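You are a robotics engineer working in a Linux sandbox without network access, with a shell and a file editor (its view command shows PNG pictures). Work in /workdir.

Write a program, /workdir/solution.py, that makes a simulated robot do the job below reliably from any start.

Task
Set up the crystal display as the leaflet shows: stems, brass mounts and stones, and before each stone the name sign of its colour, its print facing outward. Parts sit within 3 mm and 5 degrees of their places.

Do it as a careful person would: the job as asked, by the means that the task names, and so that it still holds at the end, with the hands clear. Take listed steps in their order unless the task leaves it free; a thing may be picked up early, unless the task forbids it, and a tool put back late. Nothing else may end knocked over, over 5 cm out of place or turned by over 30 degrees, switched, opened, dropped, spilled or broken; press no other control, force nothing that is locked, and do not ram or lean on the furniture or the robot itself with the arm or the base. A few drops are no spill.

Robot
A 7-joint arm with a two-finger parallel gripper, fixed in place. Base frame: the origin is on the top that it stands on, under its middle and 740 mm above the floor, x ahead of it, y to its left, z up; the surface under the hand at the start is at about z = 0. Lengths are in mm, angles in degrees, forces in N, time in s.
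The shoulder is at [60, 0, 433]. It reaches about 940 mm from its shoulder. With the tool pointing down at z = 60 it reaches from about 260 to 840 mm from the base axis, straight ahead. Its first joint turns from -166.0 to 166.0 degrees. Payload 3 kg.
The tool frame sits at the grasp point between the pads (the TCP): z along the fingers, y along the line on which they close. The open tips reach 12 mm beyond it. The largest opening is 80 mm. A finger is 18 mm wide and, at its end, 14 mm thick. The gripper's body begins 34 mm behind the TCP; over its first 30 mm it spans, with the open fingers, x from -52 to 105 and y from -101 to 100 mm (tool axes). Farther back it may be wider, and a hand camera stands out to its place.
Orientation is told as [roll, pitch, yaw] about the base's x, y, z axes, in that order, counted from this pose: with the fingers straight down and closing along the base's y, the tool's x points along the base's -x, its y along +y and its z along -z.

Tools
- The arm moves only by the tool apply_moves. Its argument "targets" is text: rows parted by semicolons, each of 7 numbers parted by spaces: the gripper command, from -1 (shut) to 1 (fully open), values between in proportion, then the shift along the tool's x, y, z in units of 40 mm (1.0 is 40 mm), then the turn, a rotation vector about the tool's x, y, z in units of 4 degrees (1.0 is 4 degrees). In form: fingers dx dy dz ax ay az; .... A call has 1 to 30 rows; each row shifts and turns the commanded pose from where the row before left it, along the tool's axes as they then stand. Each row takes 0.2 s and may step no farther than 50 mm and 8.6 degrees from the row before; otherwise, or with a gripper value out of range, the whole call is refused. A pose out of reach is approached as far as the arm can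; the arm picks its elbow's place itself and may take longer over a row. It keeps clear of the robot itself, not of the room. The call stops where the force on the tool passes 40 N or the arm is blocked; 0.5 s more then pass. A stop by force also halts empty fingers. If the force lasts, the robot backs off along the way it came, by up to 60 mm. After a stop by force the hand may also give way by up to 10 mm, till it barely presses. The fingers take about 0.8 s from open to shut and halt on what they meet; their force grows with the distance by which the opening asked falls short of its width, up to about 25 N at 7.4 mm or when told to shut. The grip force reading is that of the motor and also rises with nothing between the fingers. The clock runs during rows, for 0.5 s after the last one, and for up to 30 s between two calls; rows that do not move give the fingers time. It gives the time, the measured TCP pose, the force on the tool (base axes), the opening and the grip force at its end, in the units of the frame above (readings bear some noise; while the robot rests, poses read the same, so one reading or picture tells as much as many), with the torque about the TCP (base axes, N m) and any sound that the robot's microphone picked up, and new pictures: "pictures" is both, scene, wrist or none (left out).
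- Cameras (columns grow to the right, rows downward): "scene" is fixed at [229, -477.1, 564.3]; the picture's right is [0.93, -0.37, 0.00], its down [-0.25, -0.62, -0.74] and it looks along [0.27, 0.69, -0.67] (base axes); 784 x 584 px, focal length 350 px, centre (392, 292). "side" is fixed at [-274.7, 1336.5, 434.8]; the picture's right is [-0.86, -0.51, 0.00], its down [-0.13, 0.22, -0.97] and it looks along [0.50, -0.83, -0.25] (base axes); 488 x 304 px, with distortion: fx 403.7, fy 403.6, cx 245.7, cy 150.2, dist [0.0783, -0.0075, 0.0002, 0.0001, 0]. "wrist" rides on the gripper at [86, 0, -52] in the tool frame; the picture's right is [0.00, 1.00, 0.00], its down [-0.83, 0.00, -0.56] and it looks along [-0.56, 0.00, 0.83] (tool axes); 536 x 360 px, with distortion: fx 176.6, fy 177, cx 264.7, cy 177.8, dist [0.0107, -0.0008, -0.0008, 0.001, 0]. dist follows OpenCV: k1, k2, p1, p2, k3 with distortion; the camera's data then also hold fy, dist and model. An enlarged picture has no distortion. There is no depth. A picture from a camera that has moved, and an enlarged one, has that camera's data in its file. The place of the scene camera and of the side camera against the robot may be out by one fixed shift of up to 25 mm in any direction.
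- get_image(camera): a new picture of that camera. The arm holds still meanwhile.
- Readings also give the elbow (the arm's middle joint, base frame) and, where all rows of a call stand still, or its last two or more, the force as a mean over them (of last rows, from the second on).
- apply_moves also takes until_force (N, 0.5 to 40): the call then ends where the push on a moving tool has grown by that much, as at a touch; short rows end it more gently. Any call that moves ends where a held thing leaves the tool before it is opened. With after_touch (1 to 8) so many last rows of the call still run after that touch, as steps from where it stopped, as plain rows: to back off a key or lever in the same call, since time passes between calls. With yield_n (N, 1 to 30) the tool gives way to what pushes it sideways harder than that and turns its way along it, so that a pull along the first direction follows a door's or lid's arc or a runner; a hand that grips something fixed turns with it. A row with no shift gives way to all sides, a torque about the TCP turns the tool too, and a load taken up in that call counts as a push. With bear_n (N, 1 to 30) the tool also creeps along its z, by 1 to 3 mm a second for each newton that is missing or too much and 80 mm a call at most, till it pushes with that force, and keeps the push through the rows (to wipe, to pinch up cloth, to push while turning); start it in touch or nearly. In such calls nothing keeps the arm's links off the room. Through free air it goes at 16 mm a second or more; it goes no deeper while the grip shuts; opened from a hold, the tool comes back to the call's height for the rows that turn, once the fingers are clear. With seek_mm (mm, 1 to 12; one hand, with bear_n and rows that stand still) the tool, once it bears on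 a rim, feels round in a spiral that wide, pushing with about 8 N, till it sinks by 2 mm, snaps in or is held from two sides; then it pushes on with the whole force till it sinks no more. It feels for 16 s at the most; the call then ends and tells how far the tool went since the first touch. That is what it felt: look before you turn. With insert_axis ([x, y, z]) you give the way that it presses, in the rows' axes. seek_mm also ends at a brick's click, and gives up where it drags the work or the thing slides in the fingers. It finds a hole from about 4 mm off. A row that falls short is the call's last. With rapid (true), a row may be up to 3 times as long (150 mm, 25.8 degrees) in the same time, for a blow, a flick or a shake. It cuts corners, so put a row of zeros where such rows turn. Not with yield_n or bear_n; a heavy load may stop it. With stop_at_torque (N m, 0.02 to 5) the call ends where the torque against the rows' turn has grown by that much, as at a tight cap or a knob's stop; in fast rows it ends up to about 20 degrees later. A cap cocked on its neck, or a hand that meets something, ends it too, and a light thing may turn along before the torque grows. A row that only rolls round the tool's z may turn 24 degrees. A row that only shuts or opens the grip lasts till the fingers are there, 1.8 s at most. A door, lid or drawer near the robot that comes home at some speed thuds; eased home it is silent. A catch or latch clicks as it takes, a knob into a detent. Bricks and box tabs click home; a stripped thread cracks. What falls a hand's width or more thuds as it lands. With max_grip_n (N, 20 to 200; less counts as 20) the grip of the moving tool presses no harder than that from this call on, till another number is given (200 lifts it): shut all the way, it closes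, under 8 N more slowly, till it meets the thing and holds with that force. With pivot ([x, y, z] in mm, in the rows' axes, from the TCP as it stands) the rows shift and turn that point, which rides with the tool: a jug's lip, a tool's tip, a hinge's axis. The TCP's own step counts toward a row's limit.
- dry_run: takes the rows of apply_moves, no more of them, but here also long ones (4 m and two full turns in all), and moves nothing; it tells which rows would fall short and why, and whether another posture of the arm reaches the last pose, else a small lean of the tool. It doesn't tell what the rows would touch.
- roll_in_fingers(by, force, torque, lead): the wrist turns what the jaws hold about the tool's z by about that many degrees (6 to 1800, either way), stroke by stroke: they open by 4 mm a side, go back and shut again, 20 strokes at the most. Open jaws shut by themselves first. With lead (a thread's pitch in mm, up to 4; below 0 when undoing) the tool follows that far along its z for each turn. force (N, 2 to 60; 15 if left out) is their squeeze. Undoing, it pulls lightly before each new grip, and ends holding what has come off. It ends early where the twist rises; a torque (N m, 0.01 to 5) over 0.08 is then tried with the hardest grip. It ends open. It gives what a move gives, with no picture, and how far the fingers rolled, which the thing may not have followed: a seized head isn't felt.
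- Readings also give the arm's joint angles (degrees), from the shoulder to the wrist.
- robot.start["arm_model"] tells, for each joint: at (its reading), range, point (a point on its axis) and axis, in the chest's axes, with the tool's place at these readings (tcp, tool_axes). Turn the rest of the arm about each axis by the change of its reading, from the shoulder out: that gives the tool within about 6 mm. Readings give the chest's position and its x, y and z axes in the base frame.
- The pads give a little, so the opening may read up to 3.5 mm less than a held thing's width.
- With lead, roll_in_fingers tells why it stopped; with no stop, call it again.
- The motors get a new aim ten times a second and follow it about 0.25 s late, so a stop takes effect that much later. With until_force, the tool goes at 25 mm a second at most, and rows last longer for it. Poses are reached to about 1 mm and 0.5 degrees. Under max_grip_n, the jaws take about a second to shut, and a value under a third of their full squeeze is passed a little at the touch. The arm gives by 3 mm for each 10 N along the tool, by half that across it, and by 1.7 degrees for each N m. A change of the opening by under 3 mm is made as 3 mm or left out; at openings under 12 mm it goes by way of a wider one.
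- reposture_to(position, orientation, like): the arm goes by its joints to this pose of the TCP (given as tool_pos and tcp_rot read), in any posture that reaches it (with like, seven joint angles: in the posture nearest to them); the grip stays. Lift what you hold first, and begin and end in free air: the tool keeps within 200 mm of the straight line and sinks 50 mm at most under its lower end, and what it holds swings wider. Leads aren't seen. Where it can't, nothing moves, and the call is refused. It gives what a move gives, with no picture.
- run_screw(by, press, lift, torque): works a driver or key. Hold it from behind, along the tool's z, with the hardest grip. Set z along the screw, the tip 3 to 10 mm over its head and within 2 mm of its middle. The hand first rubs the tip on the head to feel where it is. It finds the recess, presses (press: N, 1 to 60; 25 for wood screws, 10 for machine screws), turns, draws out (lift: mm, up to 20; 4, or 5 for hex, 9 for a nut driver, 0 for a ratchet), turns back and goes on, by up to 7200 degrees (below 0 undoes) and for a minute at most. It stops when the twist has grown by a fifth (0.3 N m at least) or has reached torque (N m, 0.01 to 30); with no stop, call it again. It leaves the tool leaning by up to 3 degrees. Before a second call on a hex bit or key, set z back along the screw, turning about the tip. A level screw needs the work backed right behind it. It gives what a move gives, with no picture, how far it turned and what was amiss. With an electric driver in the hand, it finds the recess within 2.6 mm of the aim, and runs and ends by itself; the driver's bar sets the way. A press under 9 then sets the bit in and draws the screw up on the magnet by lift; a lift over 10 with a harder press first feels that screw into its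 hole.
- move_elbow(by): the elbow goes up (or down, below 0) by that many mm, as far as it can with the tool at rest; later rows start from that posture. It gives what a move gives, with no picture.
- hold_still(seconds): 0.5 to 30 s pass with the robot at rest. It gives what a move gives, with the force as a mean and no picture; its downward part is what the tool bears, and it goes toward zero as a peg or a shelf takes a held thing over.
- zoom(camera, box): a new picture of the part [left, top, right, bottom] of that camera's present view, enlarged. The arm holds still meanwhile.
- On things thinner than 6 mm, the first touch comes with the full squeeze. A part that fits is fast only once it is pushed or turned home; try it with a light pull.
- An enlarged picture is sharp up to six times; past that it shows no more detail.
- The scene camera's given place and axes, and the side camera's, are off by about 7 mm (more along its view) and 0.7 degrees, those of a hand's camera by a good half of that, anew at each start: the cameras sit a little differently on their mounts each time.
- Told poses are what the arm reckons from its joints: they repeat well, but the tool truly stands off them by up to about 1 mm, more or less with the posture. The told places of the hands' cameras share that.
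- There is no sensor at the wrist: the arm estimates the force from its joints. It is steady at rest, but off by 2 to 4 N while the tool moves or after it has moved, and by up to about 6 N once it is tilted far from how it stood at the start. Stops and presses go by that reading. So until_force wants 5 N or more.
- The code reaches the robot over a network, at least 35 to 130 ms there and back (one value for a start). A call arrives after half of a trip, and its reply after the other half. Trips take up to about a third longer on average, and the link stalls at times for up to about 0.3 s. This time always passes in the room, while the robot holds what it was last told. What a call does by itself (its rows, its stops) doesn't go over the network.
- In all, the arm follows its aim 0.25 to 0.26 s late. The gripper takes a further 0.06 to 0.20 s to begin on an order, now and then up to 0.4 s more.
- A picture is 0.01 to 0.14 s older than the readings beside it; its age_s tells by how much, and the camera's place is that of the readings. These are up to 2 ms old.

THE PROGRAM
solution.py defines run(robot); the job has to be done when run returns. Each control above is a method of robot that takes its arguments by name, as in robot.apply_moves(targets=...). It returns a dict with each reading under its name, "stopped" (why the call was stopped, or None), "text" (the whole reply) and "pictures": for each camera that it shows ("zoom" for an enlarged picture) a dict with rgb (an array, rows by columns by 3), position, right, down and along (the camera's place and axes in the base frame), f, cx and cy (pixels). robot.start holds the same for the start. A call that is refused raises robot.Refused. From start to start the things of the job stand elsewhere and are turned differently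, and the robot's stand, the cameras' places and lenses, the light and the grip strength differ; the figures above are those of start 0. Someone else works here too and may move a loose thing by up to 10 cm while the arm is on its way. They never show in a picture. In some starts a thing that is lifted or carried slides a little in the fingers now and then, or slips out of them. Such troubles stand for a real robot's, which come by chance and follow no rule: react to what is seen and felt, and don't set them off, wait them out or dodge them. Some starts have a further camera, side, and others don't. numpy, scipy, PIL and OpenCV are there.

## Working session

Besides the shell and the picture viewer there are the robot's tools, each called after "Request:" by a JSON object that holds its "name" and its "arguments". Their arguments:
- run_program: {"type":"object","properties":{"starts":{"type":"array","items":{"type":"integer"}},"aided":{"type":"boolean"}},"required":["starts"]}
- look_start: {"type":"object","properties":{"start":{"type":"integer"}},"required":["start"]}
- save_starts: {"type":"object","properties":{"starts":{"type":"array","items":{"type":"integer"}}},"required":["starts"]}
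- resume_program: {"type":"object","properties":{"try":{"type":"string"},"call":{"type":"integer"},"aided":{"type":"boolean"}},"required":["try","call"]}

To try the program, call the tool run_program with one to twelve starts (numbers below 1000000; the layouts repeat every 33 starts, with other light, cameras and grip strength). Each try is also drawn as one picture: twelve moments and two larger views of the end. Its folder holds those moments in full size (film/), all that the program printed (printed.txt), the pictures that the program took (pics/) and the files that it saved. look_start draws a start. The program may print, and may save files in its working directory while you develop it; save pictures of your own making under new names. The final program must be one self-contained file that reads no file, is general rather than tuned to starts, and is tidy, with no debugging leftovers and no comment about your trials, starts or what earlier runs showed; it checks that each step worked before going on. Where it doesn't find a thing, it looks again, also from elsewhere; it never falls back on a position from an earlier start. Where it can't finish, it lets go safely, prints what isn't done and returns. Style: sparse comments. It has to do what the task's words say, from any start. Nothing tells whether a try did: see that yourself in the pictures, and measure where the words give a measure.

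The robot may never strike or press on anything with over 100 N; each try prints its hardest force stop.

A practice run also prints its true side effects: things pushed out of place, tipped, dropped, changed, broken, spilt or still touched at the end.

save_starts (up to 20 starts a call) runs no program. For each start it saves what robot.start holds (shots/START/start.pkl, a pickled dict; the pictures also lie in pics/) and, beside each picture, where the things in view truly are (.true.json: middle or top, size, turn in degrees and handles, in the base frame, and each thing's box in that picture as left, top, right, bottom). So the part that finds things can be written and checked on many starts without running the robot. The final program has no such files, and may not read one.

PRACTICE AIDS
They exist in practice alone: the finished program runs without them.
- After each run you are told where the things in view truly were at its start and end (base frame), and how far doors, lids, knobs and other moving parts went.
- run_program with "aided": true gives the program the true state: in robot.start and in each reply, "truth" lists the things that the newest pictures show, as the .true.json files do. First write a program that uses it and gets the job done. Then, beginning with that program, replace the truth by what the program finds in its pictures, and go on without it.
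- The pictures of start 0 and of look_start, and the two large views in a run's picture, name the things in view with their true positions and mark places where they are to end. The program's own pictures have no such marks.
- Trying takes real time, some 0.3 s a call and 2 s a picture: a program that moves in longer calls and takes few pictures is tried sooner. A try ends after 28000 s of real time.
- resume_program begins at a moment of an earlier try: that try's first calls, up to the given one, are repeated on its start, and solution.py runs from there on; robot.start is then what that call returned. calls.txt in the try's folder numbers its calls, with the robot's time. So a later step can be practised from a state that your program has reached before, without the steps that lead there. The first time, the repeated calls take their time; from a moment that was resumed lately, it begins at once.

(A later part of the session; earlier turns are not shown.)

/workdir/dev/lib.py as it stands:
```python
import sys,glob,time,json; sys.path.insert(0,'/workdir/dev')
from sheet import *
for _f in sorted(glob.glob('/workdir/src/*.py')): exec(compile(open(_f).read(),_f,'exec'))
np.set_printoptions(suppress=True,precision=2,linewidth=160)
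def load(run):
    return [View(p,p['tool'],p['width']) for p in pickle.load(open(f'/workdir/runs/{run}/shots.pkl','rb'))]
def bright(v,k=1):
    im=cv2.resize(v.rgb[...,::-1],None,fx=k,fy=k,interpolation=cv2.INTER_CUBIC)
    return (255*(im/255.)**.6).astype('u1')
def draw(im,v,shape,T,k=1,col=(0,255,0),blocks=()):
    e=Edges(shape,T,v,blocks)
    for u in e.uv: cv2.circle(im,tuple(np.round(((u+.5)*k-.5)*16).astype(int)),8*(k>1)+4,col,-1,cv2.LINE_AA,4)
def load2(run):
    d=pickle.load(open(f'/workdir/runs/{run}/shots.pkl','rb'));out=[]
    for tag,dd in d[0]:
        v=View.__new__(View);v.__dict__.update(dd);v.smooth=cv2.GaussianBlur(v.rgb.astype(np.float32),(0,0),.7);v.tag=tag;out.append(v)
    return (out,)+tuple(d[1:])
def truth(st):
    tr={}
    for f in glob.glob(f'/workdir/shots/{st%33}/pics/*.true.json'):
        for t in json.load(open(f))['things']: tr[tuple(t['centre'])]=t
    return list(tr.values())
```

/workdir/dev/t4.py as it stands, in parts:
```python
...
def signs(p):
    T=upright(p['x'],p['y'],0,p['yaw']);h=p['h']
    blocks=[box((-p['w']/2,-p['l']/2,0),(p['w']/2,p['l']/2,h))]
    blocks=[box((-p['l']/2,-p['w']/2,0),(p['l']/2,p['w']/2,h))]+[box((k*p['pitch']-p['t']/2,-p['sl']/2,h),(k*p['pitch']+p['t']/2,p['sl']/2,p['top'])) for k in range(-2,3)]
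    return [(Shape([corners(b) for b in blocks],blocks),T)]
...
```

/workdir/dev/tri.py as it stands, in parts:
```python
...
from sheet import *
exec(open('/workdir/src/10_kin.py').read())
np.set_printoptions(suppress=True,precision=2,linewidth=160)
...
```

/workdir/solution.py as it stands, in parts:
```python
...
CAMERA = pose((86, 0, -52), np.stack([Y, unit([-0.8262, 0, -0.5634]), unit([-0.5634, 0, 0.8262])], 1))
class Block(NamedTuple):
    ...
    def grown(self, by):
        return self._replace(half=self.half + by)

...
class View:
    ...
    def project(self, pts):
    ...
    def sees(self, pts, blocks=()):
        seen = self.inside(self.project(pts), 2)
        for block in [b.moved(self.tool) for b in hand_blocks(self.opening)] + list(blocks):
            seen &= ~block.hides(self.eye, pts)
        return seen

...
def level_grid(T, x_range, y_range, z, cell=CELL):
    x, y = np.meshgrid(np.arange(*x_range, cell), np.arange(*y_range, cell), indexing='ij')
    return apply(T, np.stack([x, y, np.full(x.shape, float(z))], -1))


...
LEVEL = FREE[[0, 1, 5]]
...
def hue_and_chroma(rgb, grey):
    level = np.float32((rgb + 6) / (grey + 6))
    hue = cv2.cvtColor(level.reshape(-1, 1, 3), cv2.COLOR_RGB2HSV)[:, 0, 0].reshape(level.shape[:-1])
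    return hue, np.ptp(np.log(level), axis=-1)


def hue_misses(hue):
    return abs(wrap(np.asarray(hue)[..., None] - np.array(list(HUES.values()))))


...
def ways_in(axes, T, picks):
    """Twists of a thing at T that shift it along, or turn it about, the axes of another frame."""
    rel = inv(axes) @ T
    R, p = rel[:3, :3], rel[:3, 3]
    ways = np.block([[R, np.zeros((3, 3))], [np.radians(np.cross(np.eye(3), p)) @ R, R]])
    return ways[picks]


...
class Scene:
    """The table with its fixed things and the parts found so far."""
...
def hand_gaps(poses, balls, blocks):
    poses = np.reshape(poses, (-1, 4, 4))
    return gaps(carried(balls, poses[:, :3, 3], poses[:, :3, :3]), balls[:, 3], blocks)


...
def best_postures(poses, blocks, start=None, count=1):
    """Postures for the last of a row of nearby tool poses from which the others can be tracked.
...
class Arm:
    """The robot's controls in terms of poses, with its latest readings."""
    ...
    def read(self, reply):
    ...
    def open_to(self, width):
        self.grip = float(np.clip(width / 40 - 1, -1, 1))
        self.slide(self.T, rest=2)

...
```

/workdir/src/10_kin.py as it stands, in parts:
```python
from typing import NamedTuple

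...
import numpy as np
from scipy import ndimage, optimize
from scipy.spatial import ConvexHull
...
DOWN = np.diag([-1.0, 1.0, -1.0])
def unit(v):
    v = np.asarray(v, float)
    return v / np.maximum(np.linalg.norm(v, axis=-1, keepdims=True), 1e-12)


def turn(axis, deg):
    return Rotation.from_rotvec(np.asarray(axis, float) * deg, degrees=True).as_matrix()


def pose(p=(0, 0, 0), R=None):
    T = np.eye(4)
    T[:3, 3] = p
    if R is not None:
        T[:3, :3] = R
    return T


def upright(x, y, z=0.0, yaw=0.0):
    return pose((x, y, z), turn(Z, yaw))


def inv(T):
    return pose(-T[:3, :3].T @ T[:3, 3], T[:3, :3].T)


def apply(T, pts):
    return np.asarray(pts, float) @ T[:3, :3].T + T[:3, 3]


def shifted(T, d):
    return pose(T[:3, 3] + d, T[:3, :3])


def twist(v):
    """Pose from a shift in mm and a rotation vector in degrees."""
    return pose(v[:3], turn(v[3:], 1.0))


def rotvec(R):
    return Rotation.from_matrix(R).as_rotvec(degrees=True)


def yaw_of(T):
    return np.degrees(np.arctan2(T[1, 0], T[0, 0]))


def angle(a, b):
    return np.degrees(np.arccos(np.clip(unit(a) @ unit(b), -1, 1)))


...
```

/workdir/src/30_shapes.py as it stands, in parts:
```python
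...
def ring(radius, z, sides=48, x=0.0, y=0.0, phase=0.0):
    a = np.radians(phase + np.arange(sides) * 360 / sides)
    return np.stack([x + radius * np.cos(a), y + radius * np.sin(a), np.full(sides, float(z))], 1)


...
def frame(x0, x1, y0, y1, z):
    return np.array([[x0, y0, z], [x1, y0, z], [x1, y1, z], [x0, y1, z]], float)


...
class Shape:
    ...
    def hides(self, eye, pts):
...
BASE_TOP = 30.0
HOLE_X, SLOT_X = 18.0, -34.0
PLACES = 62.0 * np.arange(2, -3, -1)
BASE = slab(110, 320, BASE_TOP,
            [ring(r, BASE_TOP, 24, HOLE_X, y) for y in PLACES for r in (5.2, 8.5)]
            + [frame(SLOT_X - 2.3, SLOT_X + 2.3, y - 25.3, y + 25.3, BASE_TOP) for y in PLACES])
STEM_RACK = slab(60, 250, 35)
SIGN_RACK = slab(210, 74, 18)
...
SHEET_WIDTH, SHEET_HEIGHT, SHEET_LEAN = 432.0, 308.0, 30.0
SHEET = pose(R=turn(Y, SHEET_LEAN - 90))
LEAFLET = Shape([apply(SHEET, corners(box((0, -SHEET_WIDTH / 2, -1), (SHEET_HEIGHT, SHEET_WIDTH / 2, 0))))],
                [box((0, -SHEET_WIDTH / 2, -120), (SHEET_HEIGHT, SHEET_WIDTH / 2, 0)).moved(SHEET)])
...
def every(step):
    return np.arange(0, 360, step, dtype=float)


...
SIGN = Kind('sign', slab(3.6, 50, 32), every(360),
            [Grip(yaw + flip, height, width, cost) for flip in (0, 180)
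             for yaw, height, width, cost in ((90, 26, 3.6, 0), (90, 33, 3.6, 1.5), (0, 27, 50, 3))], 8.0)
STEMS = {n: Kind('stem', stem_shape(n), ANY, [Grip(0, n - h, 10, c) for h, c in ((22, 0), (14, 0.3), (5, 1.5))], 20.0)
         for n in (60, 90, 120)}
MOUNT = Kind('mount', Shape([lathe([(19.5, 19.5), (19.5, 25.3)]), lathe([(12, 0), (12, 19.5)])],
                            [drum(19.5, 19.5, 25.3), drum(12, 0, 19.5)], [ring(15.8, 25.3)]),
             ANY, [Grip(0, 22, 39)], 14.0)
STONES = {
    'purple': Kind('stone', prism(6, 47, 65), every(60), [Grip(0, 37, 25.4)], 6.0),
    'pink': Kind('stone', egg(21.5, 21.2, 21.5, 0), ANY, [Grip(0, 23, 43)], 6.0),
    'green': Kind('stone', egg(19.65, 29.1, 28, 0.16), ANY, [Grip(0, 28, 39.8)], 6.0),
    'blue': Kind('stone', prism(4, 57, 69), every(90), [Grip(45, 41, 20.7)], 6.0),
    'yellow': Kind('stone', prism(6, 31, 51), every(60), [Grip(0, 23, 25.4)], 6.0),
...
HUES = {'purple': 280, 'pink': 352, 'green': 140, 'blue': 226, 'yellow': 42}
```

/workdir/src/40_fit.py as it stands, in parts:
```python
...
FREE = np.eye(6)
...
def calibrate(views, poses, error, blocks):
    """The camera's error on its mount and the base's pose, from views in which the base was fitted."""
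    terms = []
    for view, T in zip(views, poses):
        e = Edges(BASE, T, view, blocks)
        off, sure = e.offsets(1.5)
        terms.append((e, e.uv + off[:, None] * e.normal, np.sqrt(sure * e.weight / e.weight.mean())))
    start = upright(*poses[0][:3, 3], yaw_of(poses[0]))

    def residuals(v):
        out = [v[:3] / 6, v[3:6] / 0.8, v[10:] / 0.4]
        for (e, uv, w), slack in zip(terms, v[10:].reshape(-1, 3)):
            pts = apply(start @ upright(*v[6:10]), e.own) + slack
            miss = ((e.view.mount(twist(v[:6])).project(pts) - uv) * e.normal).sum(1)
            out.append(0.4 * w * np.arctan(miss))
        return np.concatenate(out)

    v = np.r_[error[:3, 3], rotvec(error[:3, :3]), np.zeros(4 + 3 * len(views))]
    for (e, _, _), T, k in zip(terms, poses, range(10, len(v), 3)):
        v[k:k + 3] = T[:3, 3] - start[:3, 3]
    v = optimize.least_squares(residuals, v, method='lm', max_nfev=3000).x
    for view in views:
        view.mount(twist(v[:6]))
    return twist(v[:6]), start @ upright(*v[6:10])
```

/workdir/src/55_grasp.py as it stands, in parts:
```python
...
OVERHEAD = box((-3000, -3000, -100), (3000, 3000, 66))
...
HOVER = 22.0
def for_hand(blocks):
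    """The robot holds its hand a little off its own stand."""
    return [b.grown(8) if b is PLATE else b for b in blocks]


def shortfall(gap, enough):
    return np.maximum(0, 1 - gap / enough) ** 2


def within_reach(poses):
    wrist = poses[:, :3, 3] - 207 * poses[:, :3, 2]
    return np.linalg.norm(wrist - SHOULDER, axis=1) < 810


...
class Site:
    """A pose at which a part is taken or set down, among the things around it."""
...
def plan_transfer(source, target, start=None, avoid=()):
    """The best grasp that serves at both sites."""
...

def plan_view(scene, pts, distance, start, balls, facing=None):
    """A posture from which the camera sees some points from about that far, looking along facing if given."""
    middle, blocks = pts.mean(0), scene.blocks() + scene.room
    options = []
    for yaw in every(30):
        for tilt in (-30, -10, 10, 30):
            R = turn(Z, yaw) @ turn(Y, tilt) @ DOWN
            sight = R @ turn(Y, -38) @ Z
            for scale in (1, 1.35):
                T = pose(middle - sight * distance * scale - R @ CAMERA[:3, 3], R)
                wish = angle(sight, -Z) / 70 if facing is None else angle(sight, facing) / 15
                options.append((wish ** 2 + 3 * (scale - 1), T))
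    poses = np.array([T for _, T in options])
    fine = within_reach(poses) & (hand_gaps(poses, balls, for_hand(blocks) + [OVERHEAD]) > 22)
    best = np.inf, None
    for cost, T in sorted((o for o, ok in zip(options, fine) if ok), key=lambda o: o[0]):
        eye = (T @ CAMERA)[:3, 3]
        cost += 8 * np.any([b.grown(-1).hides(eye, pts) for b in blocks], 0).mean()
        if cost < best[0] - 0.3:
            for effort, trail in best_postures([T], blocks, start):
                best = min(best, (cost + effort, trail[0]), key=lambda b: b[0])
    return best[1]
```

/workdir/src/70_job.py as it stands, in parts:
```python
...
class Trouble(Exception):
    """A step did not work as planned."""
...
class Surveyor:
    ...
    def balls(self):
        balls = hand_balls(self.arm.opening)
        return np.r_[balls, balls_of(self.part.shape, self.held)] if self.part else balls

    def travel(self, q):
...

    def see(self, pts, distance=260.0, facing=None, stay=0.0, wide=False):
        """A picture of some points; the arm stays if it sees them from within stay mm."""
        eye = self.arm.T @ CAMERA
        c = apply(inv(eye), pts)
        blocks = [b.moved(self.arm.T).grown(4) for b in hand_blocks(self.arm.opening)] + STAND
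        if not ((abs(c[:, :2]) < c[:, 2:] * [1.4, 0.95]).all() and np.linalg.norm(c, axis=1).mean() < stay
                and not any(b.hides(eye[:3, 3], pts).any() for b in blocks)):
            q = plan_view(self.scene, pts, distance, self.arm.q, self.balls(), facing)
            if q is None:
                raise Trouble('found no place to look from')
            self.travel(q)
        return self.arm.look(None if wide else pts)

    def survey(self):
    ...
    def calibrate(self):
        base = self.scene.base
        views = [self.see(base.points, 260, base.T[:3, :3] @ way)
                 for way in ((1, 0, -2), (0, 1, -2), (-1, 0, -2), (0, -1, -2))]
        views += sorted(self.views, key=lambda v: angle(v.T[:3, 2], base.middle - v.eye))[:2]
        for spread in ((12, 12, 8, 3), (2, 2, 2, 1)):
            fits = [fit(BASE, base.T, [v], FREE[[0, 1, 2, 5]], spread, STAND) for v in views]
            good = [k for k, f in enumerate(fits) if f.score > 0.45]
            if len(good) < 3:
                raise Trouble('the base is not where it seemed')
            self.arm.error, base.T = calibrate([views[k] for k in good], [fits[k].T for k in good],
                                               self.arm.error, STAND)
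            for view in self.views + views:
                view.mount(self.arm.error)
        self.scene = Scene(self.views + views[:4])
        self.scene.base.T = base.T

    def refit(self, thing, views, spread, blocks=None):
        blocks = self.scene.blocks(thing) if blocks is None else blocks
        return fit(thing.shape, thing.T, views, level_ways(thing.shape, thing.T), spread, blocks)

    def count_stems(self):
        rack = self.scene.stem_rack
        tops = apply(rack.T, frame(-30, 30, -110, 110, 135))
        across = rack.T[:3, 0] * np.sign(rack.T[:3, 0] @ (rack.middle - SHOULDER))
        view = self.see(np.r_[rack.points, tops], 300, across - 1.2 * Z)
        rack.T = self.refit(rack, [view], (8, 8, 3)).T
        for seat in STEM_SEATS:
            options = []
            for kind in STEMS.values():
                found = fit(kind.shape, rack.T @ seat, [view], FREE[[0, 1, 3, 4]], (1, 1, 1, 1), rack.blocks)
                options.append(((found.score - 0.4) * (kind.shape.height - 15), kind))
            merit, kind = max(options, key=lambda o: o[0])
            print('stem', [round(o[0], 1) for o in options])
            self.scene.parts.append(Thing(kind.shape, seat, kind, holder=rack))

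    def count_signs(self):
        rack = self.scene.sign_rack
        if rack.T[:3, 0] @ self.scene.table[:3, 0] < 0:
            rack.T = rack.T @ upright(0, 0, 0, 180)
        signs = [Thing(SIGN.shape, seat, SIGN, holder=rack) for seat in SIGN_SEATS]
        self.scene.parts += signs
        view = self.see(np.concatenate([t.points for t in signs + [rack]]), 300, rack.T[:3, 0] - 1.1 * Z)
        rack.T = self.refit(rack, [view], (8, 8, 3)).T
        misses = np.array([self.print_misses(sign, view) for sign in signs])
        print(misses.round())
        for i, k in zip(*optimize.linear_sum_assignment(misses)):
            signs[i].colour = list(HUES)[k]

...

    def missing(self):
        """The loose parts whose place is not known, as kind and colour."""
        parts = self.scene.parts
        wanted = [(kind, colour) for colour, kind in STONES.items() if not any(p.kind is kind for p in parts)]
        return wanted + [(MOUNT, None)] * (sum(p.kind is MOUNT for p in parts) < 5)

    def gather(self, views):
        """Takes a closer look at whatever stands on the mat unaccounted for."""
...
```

View /workdir/dev/a.png

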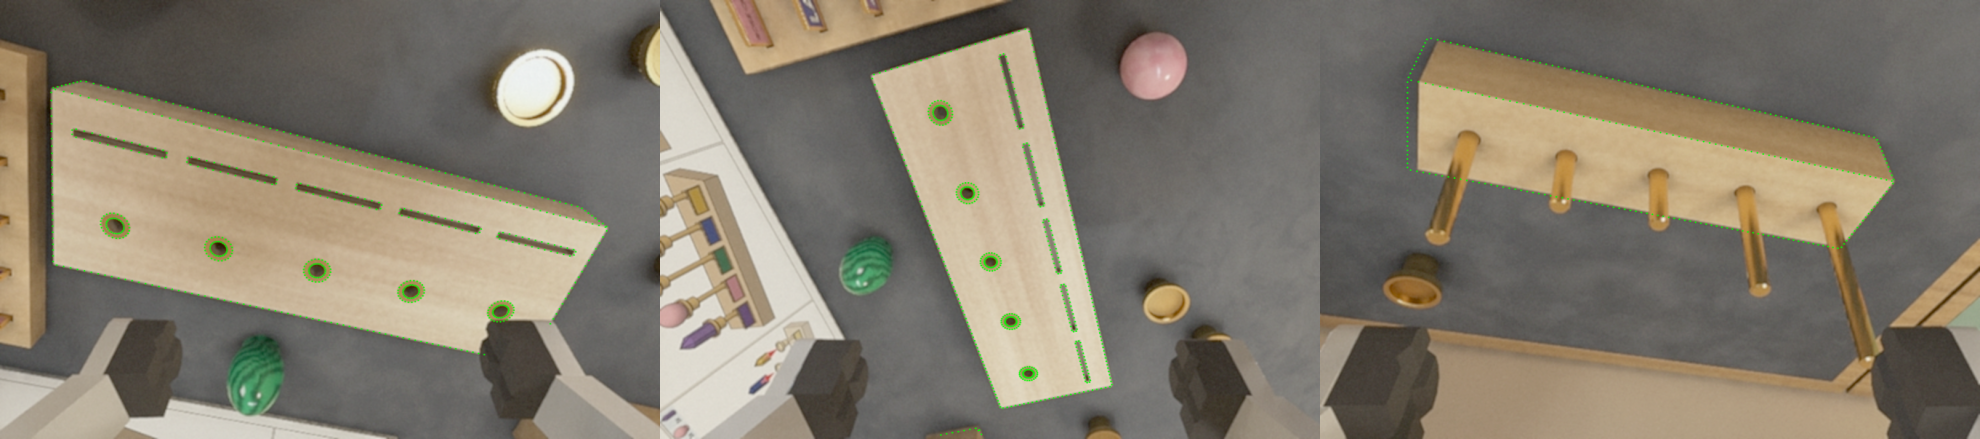

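```bash
cd /workdir
python - <<'E'
s=open('src/40_fit.py').read()
a=s.index("    start = upright(*poses[0]")
s=s[:a]+'''    start = upright(*poses[0][:2, 3], 0, yaw_of(poses[0]))

    def residuals(v):
        out = [v[:3] / 6, v[3:6] / 0.8, v[9:] / 0.4]
        for (e, uv, w), slack in zip(terms, v[9:].reshape(-1, 3)):
            pts = apply(start @ upright(*v[6:8], 0, v[8]), e.own) + slack
            miss = ((e.view.mount(twist(v[:6])).project(pts) - uv) * e.normal).sum(1)
            out.append(0.4 * w * np.arctan(miss))
        return np.concatenate(out)

    v = np.r_[error[:3, 3], rotvec(error[:3, :3]), np.zeros(3), np.ravel([T[:3, 3] - start[:3, 3] for T in poses])]
    v = optimize.least_squares(residuals, v, method='lm', max_nfev=3000).x
    return twist(v[:6]), start @ upright(*v[6:8], 0, v[8])
'''
open('src/40_fit.py','w').write(s)

s=open('src/55_grasp.py').read()
a=s.index('def plan_view(')
s=s[:a]+'''def plan_view(scene, pts, distance, start, balls, wish):
    """A posture from which the camera sees some points from about that far; wish prices the line of sight."""
    middle, blocks = pts.mean(0), scene.blocks() + scene.room
    options = []
    for yaw, tilt, scale in itertools.product(every(30), (-30, -10, 10, 30), (1, 1.35, 1.8)):
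        R = turn(Z, yaw) @ turn(Y, tilt) @ DOWN
        for slant in (38, 20):
            sight = R @ turn(Y, -slant) @ Z
            T = pose(middle - sight * distance * scale - R @ CAMERA[:3, 3], R)
            options.append((wish(sight) + 3 * (scale - 1) + 0.4 * (slant < 30), T))
    poses = np.array([T for _, T in options])
    fine = within_reach(poses) & (hand_gaps(poses, balls, for_hand(blocks) + [OVERHEAD]) > 22)
    best = np.inf, None
    for cost, T in sorted((o for o, ok in zip(options, fine) if ok), key=lambda o: o[0]):
        if cost > best[0] - 0.3:
            break
        eye = (T @ CAMERA)[:3, 3]
        cost += 8 * np.any([b.grown(-1).hides(eye, pts) for b in blocks], 0).mean()
        if cost < best[0] - 0.3:
            for effort, trail in best_postures([T], blocks, start):
                best = min(best, (cost + effort, trail[0]), key=lambda b: b[0])
    return best[1]


def along(way, within=15):
    return lambda sight: (angle(sight, way) / within) ** 2


def facing(normal):
    return lambda sight: 25 * shortfall(-sight @ normal, 0.6) + (angle(sight, -Z) / 90) ** 2
'''
open('src/55_grasp.py','w').write(s)
s=open('src/10_kin.py').read()
s=s.replace("from typing import NamedTuple","import itertools\nfrom typing import NamedTuple").replace("from scipy import ndimage, optimize","from scipy import ndimage, optimize, signal")
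open('src/10_kin.py','w').write(s)

s=open('src/70_job.py').read()
s=s.replace("def see(self, pts, distance=260.0, facing=None, stay=0.0, wide=False):","def see(self, pts, distance=260.0, wish=along(-Z, 70), stay=0.0, wide=False):").replace("self.balls(), facing)","self.balls(), wish)")
a=s.index("        views = [self.see(base.points, 260");b=s.index("        for spread in ((12, 12, 8, 3)")
s=s[:a]+'''        views = [self.see(base.points, far, along(base.T[:3, :3] @ way))
                 for far, way in ((240, (1, 0, -1.2)), (300, (0, 1, -3)), (220, (-1, 0, -2)), (300, (0, -1, -1.2)))]
'''+s[b:]
s=s.replace("self.views + views[:4]","self.views + views")
s=s.replace("300, across - 1.2 * Z)","300, along(across - 1.2 * Z, 25))")
a=s.index("        view = self.see(np.concatenate([t.points for t in signs");b=s.index("    def missing(self)")
s=s[:a]+'''        view = self.see(np.concatenate([t.points for t in signs + [rack]]), 300, facing(-rack.T[:3, 0]))
        rack.T = self.refit(rack, [view], (8, 8, 3)).T
        misses = []
        for sign in signs:
            miss = self.print_misses(sign, view)
            for _ in range(2):
                if miss is None:
                    miss = self.print_misses(sign, self.see(sign.points, 250, facing(-sign.T[:3, 0])))
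                if miss is None:
                    sign.local = sign.local @ upright(0, 0, 0, 180)
            misses.append(np.full(len(HUES), 60.0) if miss is None else miss)
        print(np.round(misses))
        for i, k in zip(*optimize.linear_sum_assignment(misses)):
            signs[i].colour = list(HUES)[k]

    def print_misses(self, sign, view):
        """How far the hue of a sign's front is from each colour, or None if no print shows."""
        y, z = np.meshgrid(np.linspace(-20, 20, 41), np.linspace(14, 28, 15))
        pts = apply(sign.T, np.c_[np.full(y.size, -2), y.ravel(), z.ravel()])
        pts = pts[view.sees(pts, self.scene.blocks(sign))]
        if len(pts) < 150 or unit(sign.middle - view.eye) @ sign.T[:3, 0] < 0.22:
            return None
        rgb = view.colours(pts)
        hue, chroma = hue_and_chroma(rgb, self.scene.mat)
        misses = np.median(hue_misses(hue[chroma >= np.median(chroma)]), 0)
        lettering = np.percentile(abs(np.diff(np.log(rgb.sum(1) + 20))), 85)
        print('lettering %.3f' % lettering, misses.round())
        return misses if lettering > 0.03 or misses[:-1].min() < 20 else None

    def read_leaflet(self):
        leaflet = self.scene.leaflet
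        lower = frame(0, SHEET_HEIGHT / 2, -SHEET_WIDTH / 2, SHEET_WIDTH / 2, 0)
        for far, aside in ((330, 0), (300, 0.4), (300, -0.4), (420, 0)):
            view = self.see(apply(leaflet.T @ SHEET, lower), far, along(leaflet.T[:3, :3] @ [1, aside, -0.9], 25))
            leaflet.T = self.refit(leaflet, [view], (12, 12, 2)).T
            design = read_design(view, leaflet.T)
            if design:
                return design
        raise Trouble('the leaflet could not be read')

'''+s[b:]
open('src/70_job.py','w').write(s)
E
cat > src/48_leaflet.py <<'E'


# ---------------------------------------------------------------- reading the leaflet

def read_design(view, T):
    """Colour and stem length for each place, from the leaflet's view from above and its finished display."""
    pts = level_grid(T @ SHEET, (4, SHEET_HEIGHT / 2 - 12), (6 - SHEET_WIDTH / 2, SHEET_WIDTH / 2 - 6), 0, 0.5)
    pts = pts[::-1, ::-1]
    rgb = view.colours(pts)
    paper = cv2.blur(cv2.dilate(cv2.blur(rgb, (9, 9)), np.ones((121, 61))), (61, 61))
    hue, chroma = hue_and_chroma(rgb, paper)
    ink = view.sees(pts) & ((chroma > 0.25) | (rgb.sum(-1) < 0.6 * paper.sum(-1)))
    ink = ndimage.binary_opening(ndimage.binary_fill_holes(ndimage.binary_opening(ink, np.ones((4, 4)))))
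    count, labels, stats, _ = cv2.connectedComponentsWithStats(np.uint8(ink))
    large = 1 + np.argsort(-stats[1:, cv2.CC_STAT_AREA])[:2]
    if count < 3:
        return None
    figure, plan = sorted(large, key=lambda i: stats[i, 4] / stats[i, 2:4].prod())
    left, top, width, height, _ = stats[plan]
    if abs(width / height - 320 / 110) > 0.4:
        return None
    row = int(top + height * (0.5 - HOLE_X / 110))
    spots = [np.s_[row - 5:row + 6, u - 5:u + 6] for u in np.int32(left + width * (0.5 - PLACES / 320))]
    misses = np.array([np.median(hue_misses(hue[s].ravel()), 0) for s in spots])
    places, picks = optimize.linear_sum_assignment(misses)
    colours = [list(HUES)[k] for k in picks]

    mask = (labels == figure)[:, stats[figure, 0]:stats[figure, 0] + stats[figure, 2]]
    upper, lower = len(mask) - mask.argmax(0), mask[::-1].argmax(0)
    peaks = signal.find_peaks(upper, prominence=15, distance=25)[0]
    if len(peaks) != len(PLACES) or misses[places, picks].max() > 35:
        return None
    front = np.arange(len(lower) // 10, len(lower) * 8 // 10)
    rise = upper[peaks] - np.polyval(np.polyfit(front, lower[front], 1), peaks)
    stones = np.array([STONES[c].shape.height for c in colours])
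    match, lengths = max((np.corrcoef(rise, stones + n)[0, 1], n) for n in itertools.permutations(STEM_LENGTHS))
    return list(zip(colours, lengths)) if match > 0.97 else None
E
sed -i 's/^STEMS = {n: Kind/STEM_LENGTHS = (60, 60, 90, 90, 120)\nSTEMS = {n: Kind/; s/         for n in (60, 90, 120)}/         for n in set(STEM_LENGTHS)}/' src/30_shapes.py
cat > src/80_build.py <<'E'


# ---------------------------------------------------------------- building

class Builder(Surveyor):
    """Carries the parts to their seats."""

    def source(self, part):
        depth = part.holder.shape.height - part.local[2, 3] if part.holder else 5
        return Site(self.scene, part, part.T, depth + 6, 7.0)

    def target(self, part, holder, seat):
        T = holder.T @ seat
        return Site(self.scene, part, T, part.kind.depth + HOVER, 4.0, apply(T, part.kind.depth * Z))

    def locate(self, part, spread):
        view = self.arm.look(np.r_[part.points + spread, part.points - spread], 1.3)
        found = self.refit(part, [view], (spread, spread, spread))
        if found.score < 0.4:
            raise Trouble('the %s is not where it was' % part)
        part.T = found.T

    def take(self, part, plan):
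        arm, visit = self.arm, plan.take
        arm.open_to(plan.grip.width + 14)
        self.travel(visit.q_empty)
        tool = inv(part.T) @ visit.at
        for T, spread in ((inv(part.T) @ visit.empty[0], 7), (tool, 2)):
            self.locate(part, spread)
            if not arm.slide(part.T @ T, until_force=12):
                raise Trouble('the hand met something')
        arm.open_to(0)
        held = inv(arm.T) @ part.T
        held[1, 3] -= apply(held, plan.grip.height * Z)[1]
        self.part, self.held, self.width = part, held, plan.grip.width
        part.holder = None
        start = arm.T
        for T in visit.loaded:
            arm.slide(shifted(start, T[:3, 3] - visit.at[:3, 3]), step=10)

    def check_hold(self, view):
        part, T = self.part, self.arm.T @ self.held
        ways = ways_in(self.arm.T, T, [0, 1, 2, 3, 4, 5])
        found = fit(part.shape, T, [view], ways, (2, 1, 2, 1, 2, 2), trust=(0.5, 0.4, 0.5, 0.4, 0.6, 1))
        part.T = found.T
        self.held = inv(self.arm.T) @ found.T

    def check_seat(self, holder, view):
        base = self.scene.base
        base.T = fit(BASE, base.T, [view], FREE[[0, 1, 2, 5]], (3, 3, 2, 1), self.scene.blocks(base)).T
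        if holder is not base:
            ways, spread = (FREE[[0, 1, 3, 4]], (0.4, 0.4, 1.5, 1.5)) if holder.kind.name == 'stem' else (FREE[:2], (3, 3))
            holder.T = fit(holder.shape, holder.T, [view], ways, spread, self.scene.blocks(holder)).T

    def put(self, holder, seat):
        arm, part = self.arm, self.part
        depth = part.kind.depth
        visit = self.target(part, holder, seat).visit(self.held, self.width, arm.q)
        self.travel(visit.q_loaded)

        def tool(height):
            return holder.T @ seat @ upright(0, 0, height, visit.turn) @ inv(self.held)

        for height in (depth + HOVER, depth + 5, depth + 1.5):
            mouth = apply(holder.T @ seat, depth * Z)
            around = np.r_[apply(arm.T @ self.held, part.shape.points), mouth + ring(35, 0, 8),
                           [mouth * [1, 1, 0] + BASE_TOP * Z]]
            view = arm.look(around)
            self.check_hold(view)
            self.check_seat(holder, view)
            arm.slide(tool(height), step=8, until_force=10)
        arm.slide(tool(-6), step=2, until_force=8)
        sunk = lambda: -(inv(holder.T @ seat) @ arm.T @ self.held)[2, 3] + depth
        print('sunk', sunk(), (inv(holder.T @ seat) @ arm.T @ self.held)[:3, 3])
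        if sunk() < 3:
            axis = (-arm.T[2, :3]).tolist()
            arm.slide(arm.T, rest=3, bear_n=10, seek_mm=3, insert_axis=axis)
            print('sought', sunk(), (inv(holder.T @ seat) @ arm.T @ self.held)[:3, 3], arm.reply['text'][:400])
        arm.slide(shifted(arm.T, -10 * Z), step=2, until_force=20)
        print('pressed', sunk())
        part.holder, part.local = holder, seat @ upright(0, 0, depth - sunk(), visit.turn)
        self.part = None
        arm.open_to(self.width + 8)
        start = arm.T
        for T in visit.empty:
            arm.slide(shifted(start, T[:3, 3] - visit.at[:3, 3]))
        view = arm.look(part.points, 1.5)
        found = fit(part.shape, part.T, [view], FREE, (2, 2, 5, 2, 2, 2), self.scene.blocks(part), (1, 1, 3, 1, 1, 2))
        print('placed', part, (inv(holder.T @ seat) @ found.T)[:3, 3])

    def move(self, part, holder, seat):
        plan = plan_transfer(self.source(part), self.target(part, holder, seat), self.arm.q)
        print('PLAN', part, plan and (round(plan.cost, 1), plan.grip, round(angle(plan.take.at[:3, 2], -Z))))
        self.take(part, plan)
        self.put(holder, seat)
E
cat > dev/log.py <<'E'


import pickle,time,traceback,sys
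np.set_printoptions(suppress=True,precision=2,linewidth=160)
_look=Arm.look;SHOTS=[];FITS=[];T0=time.time()
def look(self,around=None,border=1.15):
    v=_look(self,around,border);v.n=len(SHOTS);d=v.__dict__.copy();del d['smooth'];d['rgb']=cv2.imencode('.png',v.rgb)[1] if v.n<0 else v.rgb;SHOTS.append(('',d));return v
Arm.look=look
SHAPES={id(BASE):'BASE',id(STEM_RACK):'STEM_RACK',id(SIGN_RACK):'SIGN_RACK',id(LEAFLET):'LEAFLET',id(SIGN.shape):'SIGN.shape',id(MOUNT.shape):'MOUNT.shape'}
SHAPES.update({id(k.shape):'STEMS[%d].shape'%n for n,k in STEMS.items()});SHAPES.update({id(k.shape):'STONES["%s"].shape'%n for n,k in STONES.items()})
_fit=fit
def fit(shape,T,views,ways,spread,blocks=(),trust=None):
    f=_fit(shape,T,views,ways,spread,blocks,trust);who=sys._getframe(1).f_code.co_name
    if who=='refit': who=sys._getframe(2).f_code.co_name
    if who[0]!='<' and who not in('explain','count_stems'):
        v=views[-1];name=SHAPES.get(id(shape),'?')
        FITS.append((v.n,who,name,T,f.T,np.array(ways),spread,trust,list(map(tuple,blocks)),v.T))
        A=v.tool[:3,:3].T if 'hold' in who else np.eye(3)
        print('   fit#%d %s %s score %.2f seen %.2f d'%(v.n,who,name[:14],f.score,f.seen),A@(apply(f.T,shape.middle)-apply(T,shape.middle)),A@rotvec(f.T[:3,:3]@T[:3,:3].T))
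    return f
_slide=Arm.slide
def slide(self,goal,step=20.0,rest=0,**o):
    a=self.T;r=_slide(self,goal,step,rest,**o)
    print('   slide',goal[:3,3]-a[:3,3],o or '','miss',self.T[:3,3]-goal[:3,3],'F',self.force.round(1),'w %.1f'%self.opening,self.stopped or '',self.reply.get('sound') or '')
    return r
Arm.slide=slide
_hop=Arm.hop
def hop(self,q):
    r=_hop(self,q)
    if not r or abs(self.q-q).max()>10: print('   hop',r,(self.q-q).round(),self.stopped)
    return r
Arm.hop=hop
def dump(S):
    sc=S.scene
    pickle.dump((SHOTS,S.arm.error,dict(table=sc.table,half=sc.half,mat=sc.mat,things=[t.T for t in sc.things],parts=[(p.kind.name,p.shape.height,p.colour,p.T) for p in sc.parts]),FITS),open('shots.pkl','wb'))
    print('END real %.0f clock %.0f'%(time.time()-T0,S.arm.reply['clock']));print('\n'*3000)
E
cat > dev/e7.py <<'E'
def run(robot):
    S=Builder(robot)
    try:
        S.survey();S.calibrate();print(S.arm.error[:3,3],rotvec(S.arm.error[:3,:3]))
        design=S.read_leaflet();print(design)
        S.count_stems();S.count_signs();S.gather(S.views)
        sc=S.scene
        for k in (2,4):
            colour,n=design[k];y=PLACES[k]
            find=lambda kind,c=None:next(p for p in sc.parts if p.kind is kind and p.colour==c and not getattr(p,'done',0))
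            sign,stem,mount,stone=find(SIGN,colour),find(STEMS[n]),find(MOUNT),find(STONES[colour],colour)
            S.move(sign,sc.base,pose((SLOT_X,y,BASE_TOP-SIGN.depth)))
            S.move(stem,sc.base,pose((HOLE_X,y,BASE_TOP-stem.kind.depth)))
            S.move(mount,stem,pose((0,0,n-MOUNT.depth)));mount.done=1
            S.move(stone,mount,pose((0,0,MOUNT.shape.height-stone.kind.depth),mount.T[:3,:3].T@sc.base.T[:3,:3]))
    except Exception: print(traceback.format_exc())
    dump(S)
E
cat src/*.py dev/log.py dev/e7.py > solution.py; cd dev; cat > t9.py <<'E'
from lib import *
for r in ('008_start0','008_start7'):
    V,err,sc=load2(r);v=V[11].mount(err);T=fit(LEAFLET,sc['things'][0],[v],LEVEL,(12,12,2))
    print(T.score,read_design(v,T.T))
E
python t9.py
```

```text
0.8258147835669448 [('purple', 60), ('pink', 90), ('green', 120), ('blue', 90), ('yellow', 60)]
0.8138442291710644 [('purple', 60), ('pink', 90), ('green', 120), ('blue', 90), ('yellow', 60)]
```

Request:
{"name": "run_program", "arguments": {"starts": [17]}}

```text
start 17: the program ran to its end; ended at 336 s after 256 calls; force stops 0; side effects: none; picture: runs/009_start17/film.png
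truly, at the start (base frame, mm): short brass stem middle [265.0, 244.0, 42.0], turned -45.0 degrees; brass mount middle [179.0, 139.0, 13.0], turned -124.0 degrees; purple amethyst stone middle [496.0, -474.0, 33.0], turned 19.0 degrees; purple name sign middle [559.0, -155.0, 28.0], turned -44.0 degrees; medium brass stem middle [194.0, 315.0, 57.0], turned -45.0 degrees; brass mount middle [442.0, 37.0, 13.0], turned -148.0 degrees; pink rose quartz stone middle [807.0, -234.0, 22.0], turned -117.0 degrees; pink name sign middle [614.0, -97.0, 28.0], turned -44.0 degrees; long brass stem middle [159.0, 350.0, 72.0], turned -45.0 degrees; brass mount middle [399.0, 103.0, 13.0], turned 58.0 degrees; green malachite stone middle [610.0, -268.0, 29.0], turned -10.0 degrees; green name sign middle [503.0, -213.0, 28.0], turned -44.0 degrees; medium brass stem middle [301.0, 209.0, 57.0], turned -45.0 degrees; brass mount middle [351.0, 344.0, 13.0], turned -116.0 degrees; blue lapis stone middle [346.0, -330.0, 35.0], turned -36.0 degrees; blue name sign middle [586.0, -126.0, 28.0], turned -44.0 degrees
truly, at the end (base frame, mm): short brass stem middle [461.0, -111.0, 44.0], turned -151.0 degrees; brass mount middle [179.0, 139.0, 13.0], turned -124.0 degrees; purple amethyst stone middle [496.0, -474.0, 33.0], turned 19.0 degrees; purple name sign middle [559.0, -155.0, 28.0], turned -44.0 degrees; medium brass stem middle [195.0, 315.0, 57.0], turned -45.0 degrees; brass mount middle [461.0, -111.0, 75.0], turned -134.0 degrees; pink rose quartz stone middle [807.0, -234.0, 22.0], turned -117.0 degrees; pink name sign middle [614.0, -97.0, 28.0], turned -44.0 degrees; long brass stem middle [373.0, -23.0, 74.0], turned -120.0 degrees; brass mount middle [374.0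, -23.0, 134.0], turned 44.0 degrees; green malachite stone middle [375.0, -24.0, 170.0], turned -10.0 degrees; green name sign middle [337.0, -60.0, 40.0], turned -45.0 degrees; medium brass stem middle [301.0, 209.0, 57.0], turned -45.0 degrees; brass mount middle [351.0, 344.0, 13.0], turned -116.0 degrees; blue lapis stone middle [346.0, -330.0, 35.0], turned -36.0 degrees; blue name sign middle [586.0, -126.0, 28.0], turned -44.0 degrees
```

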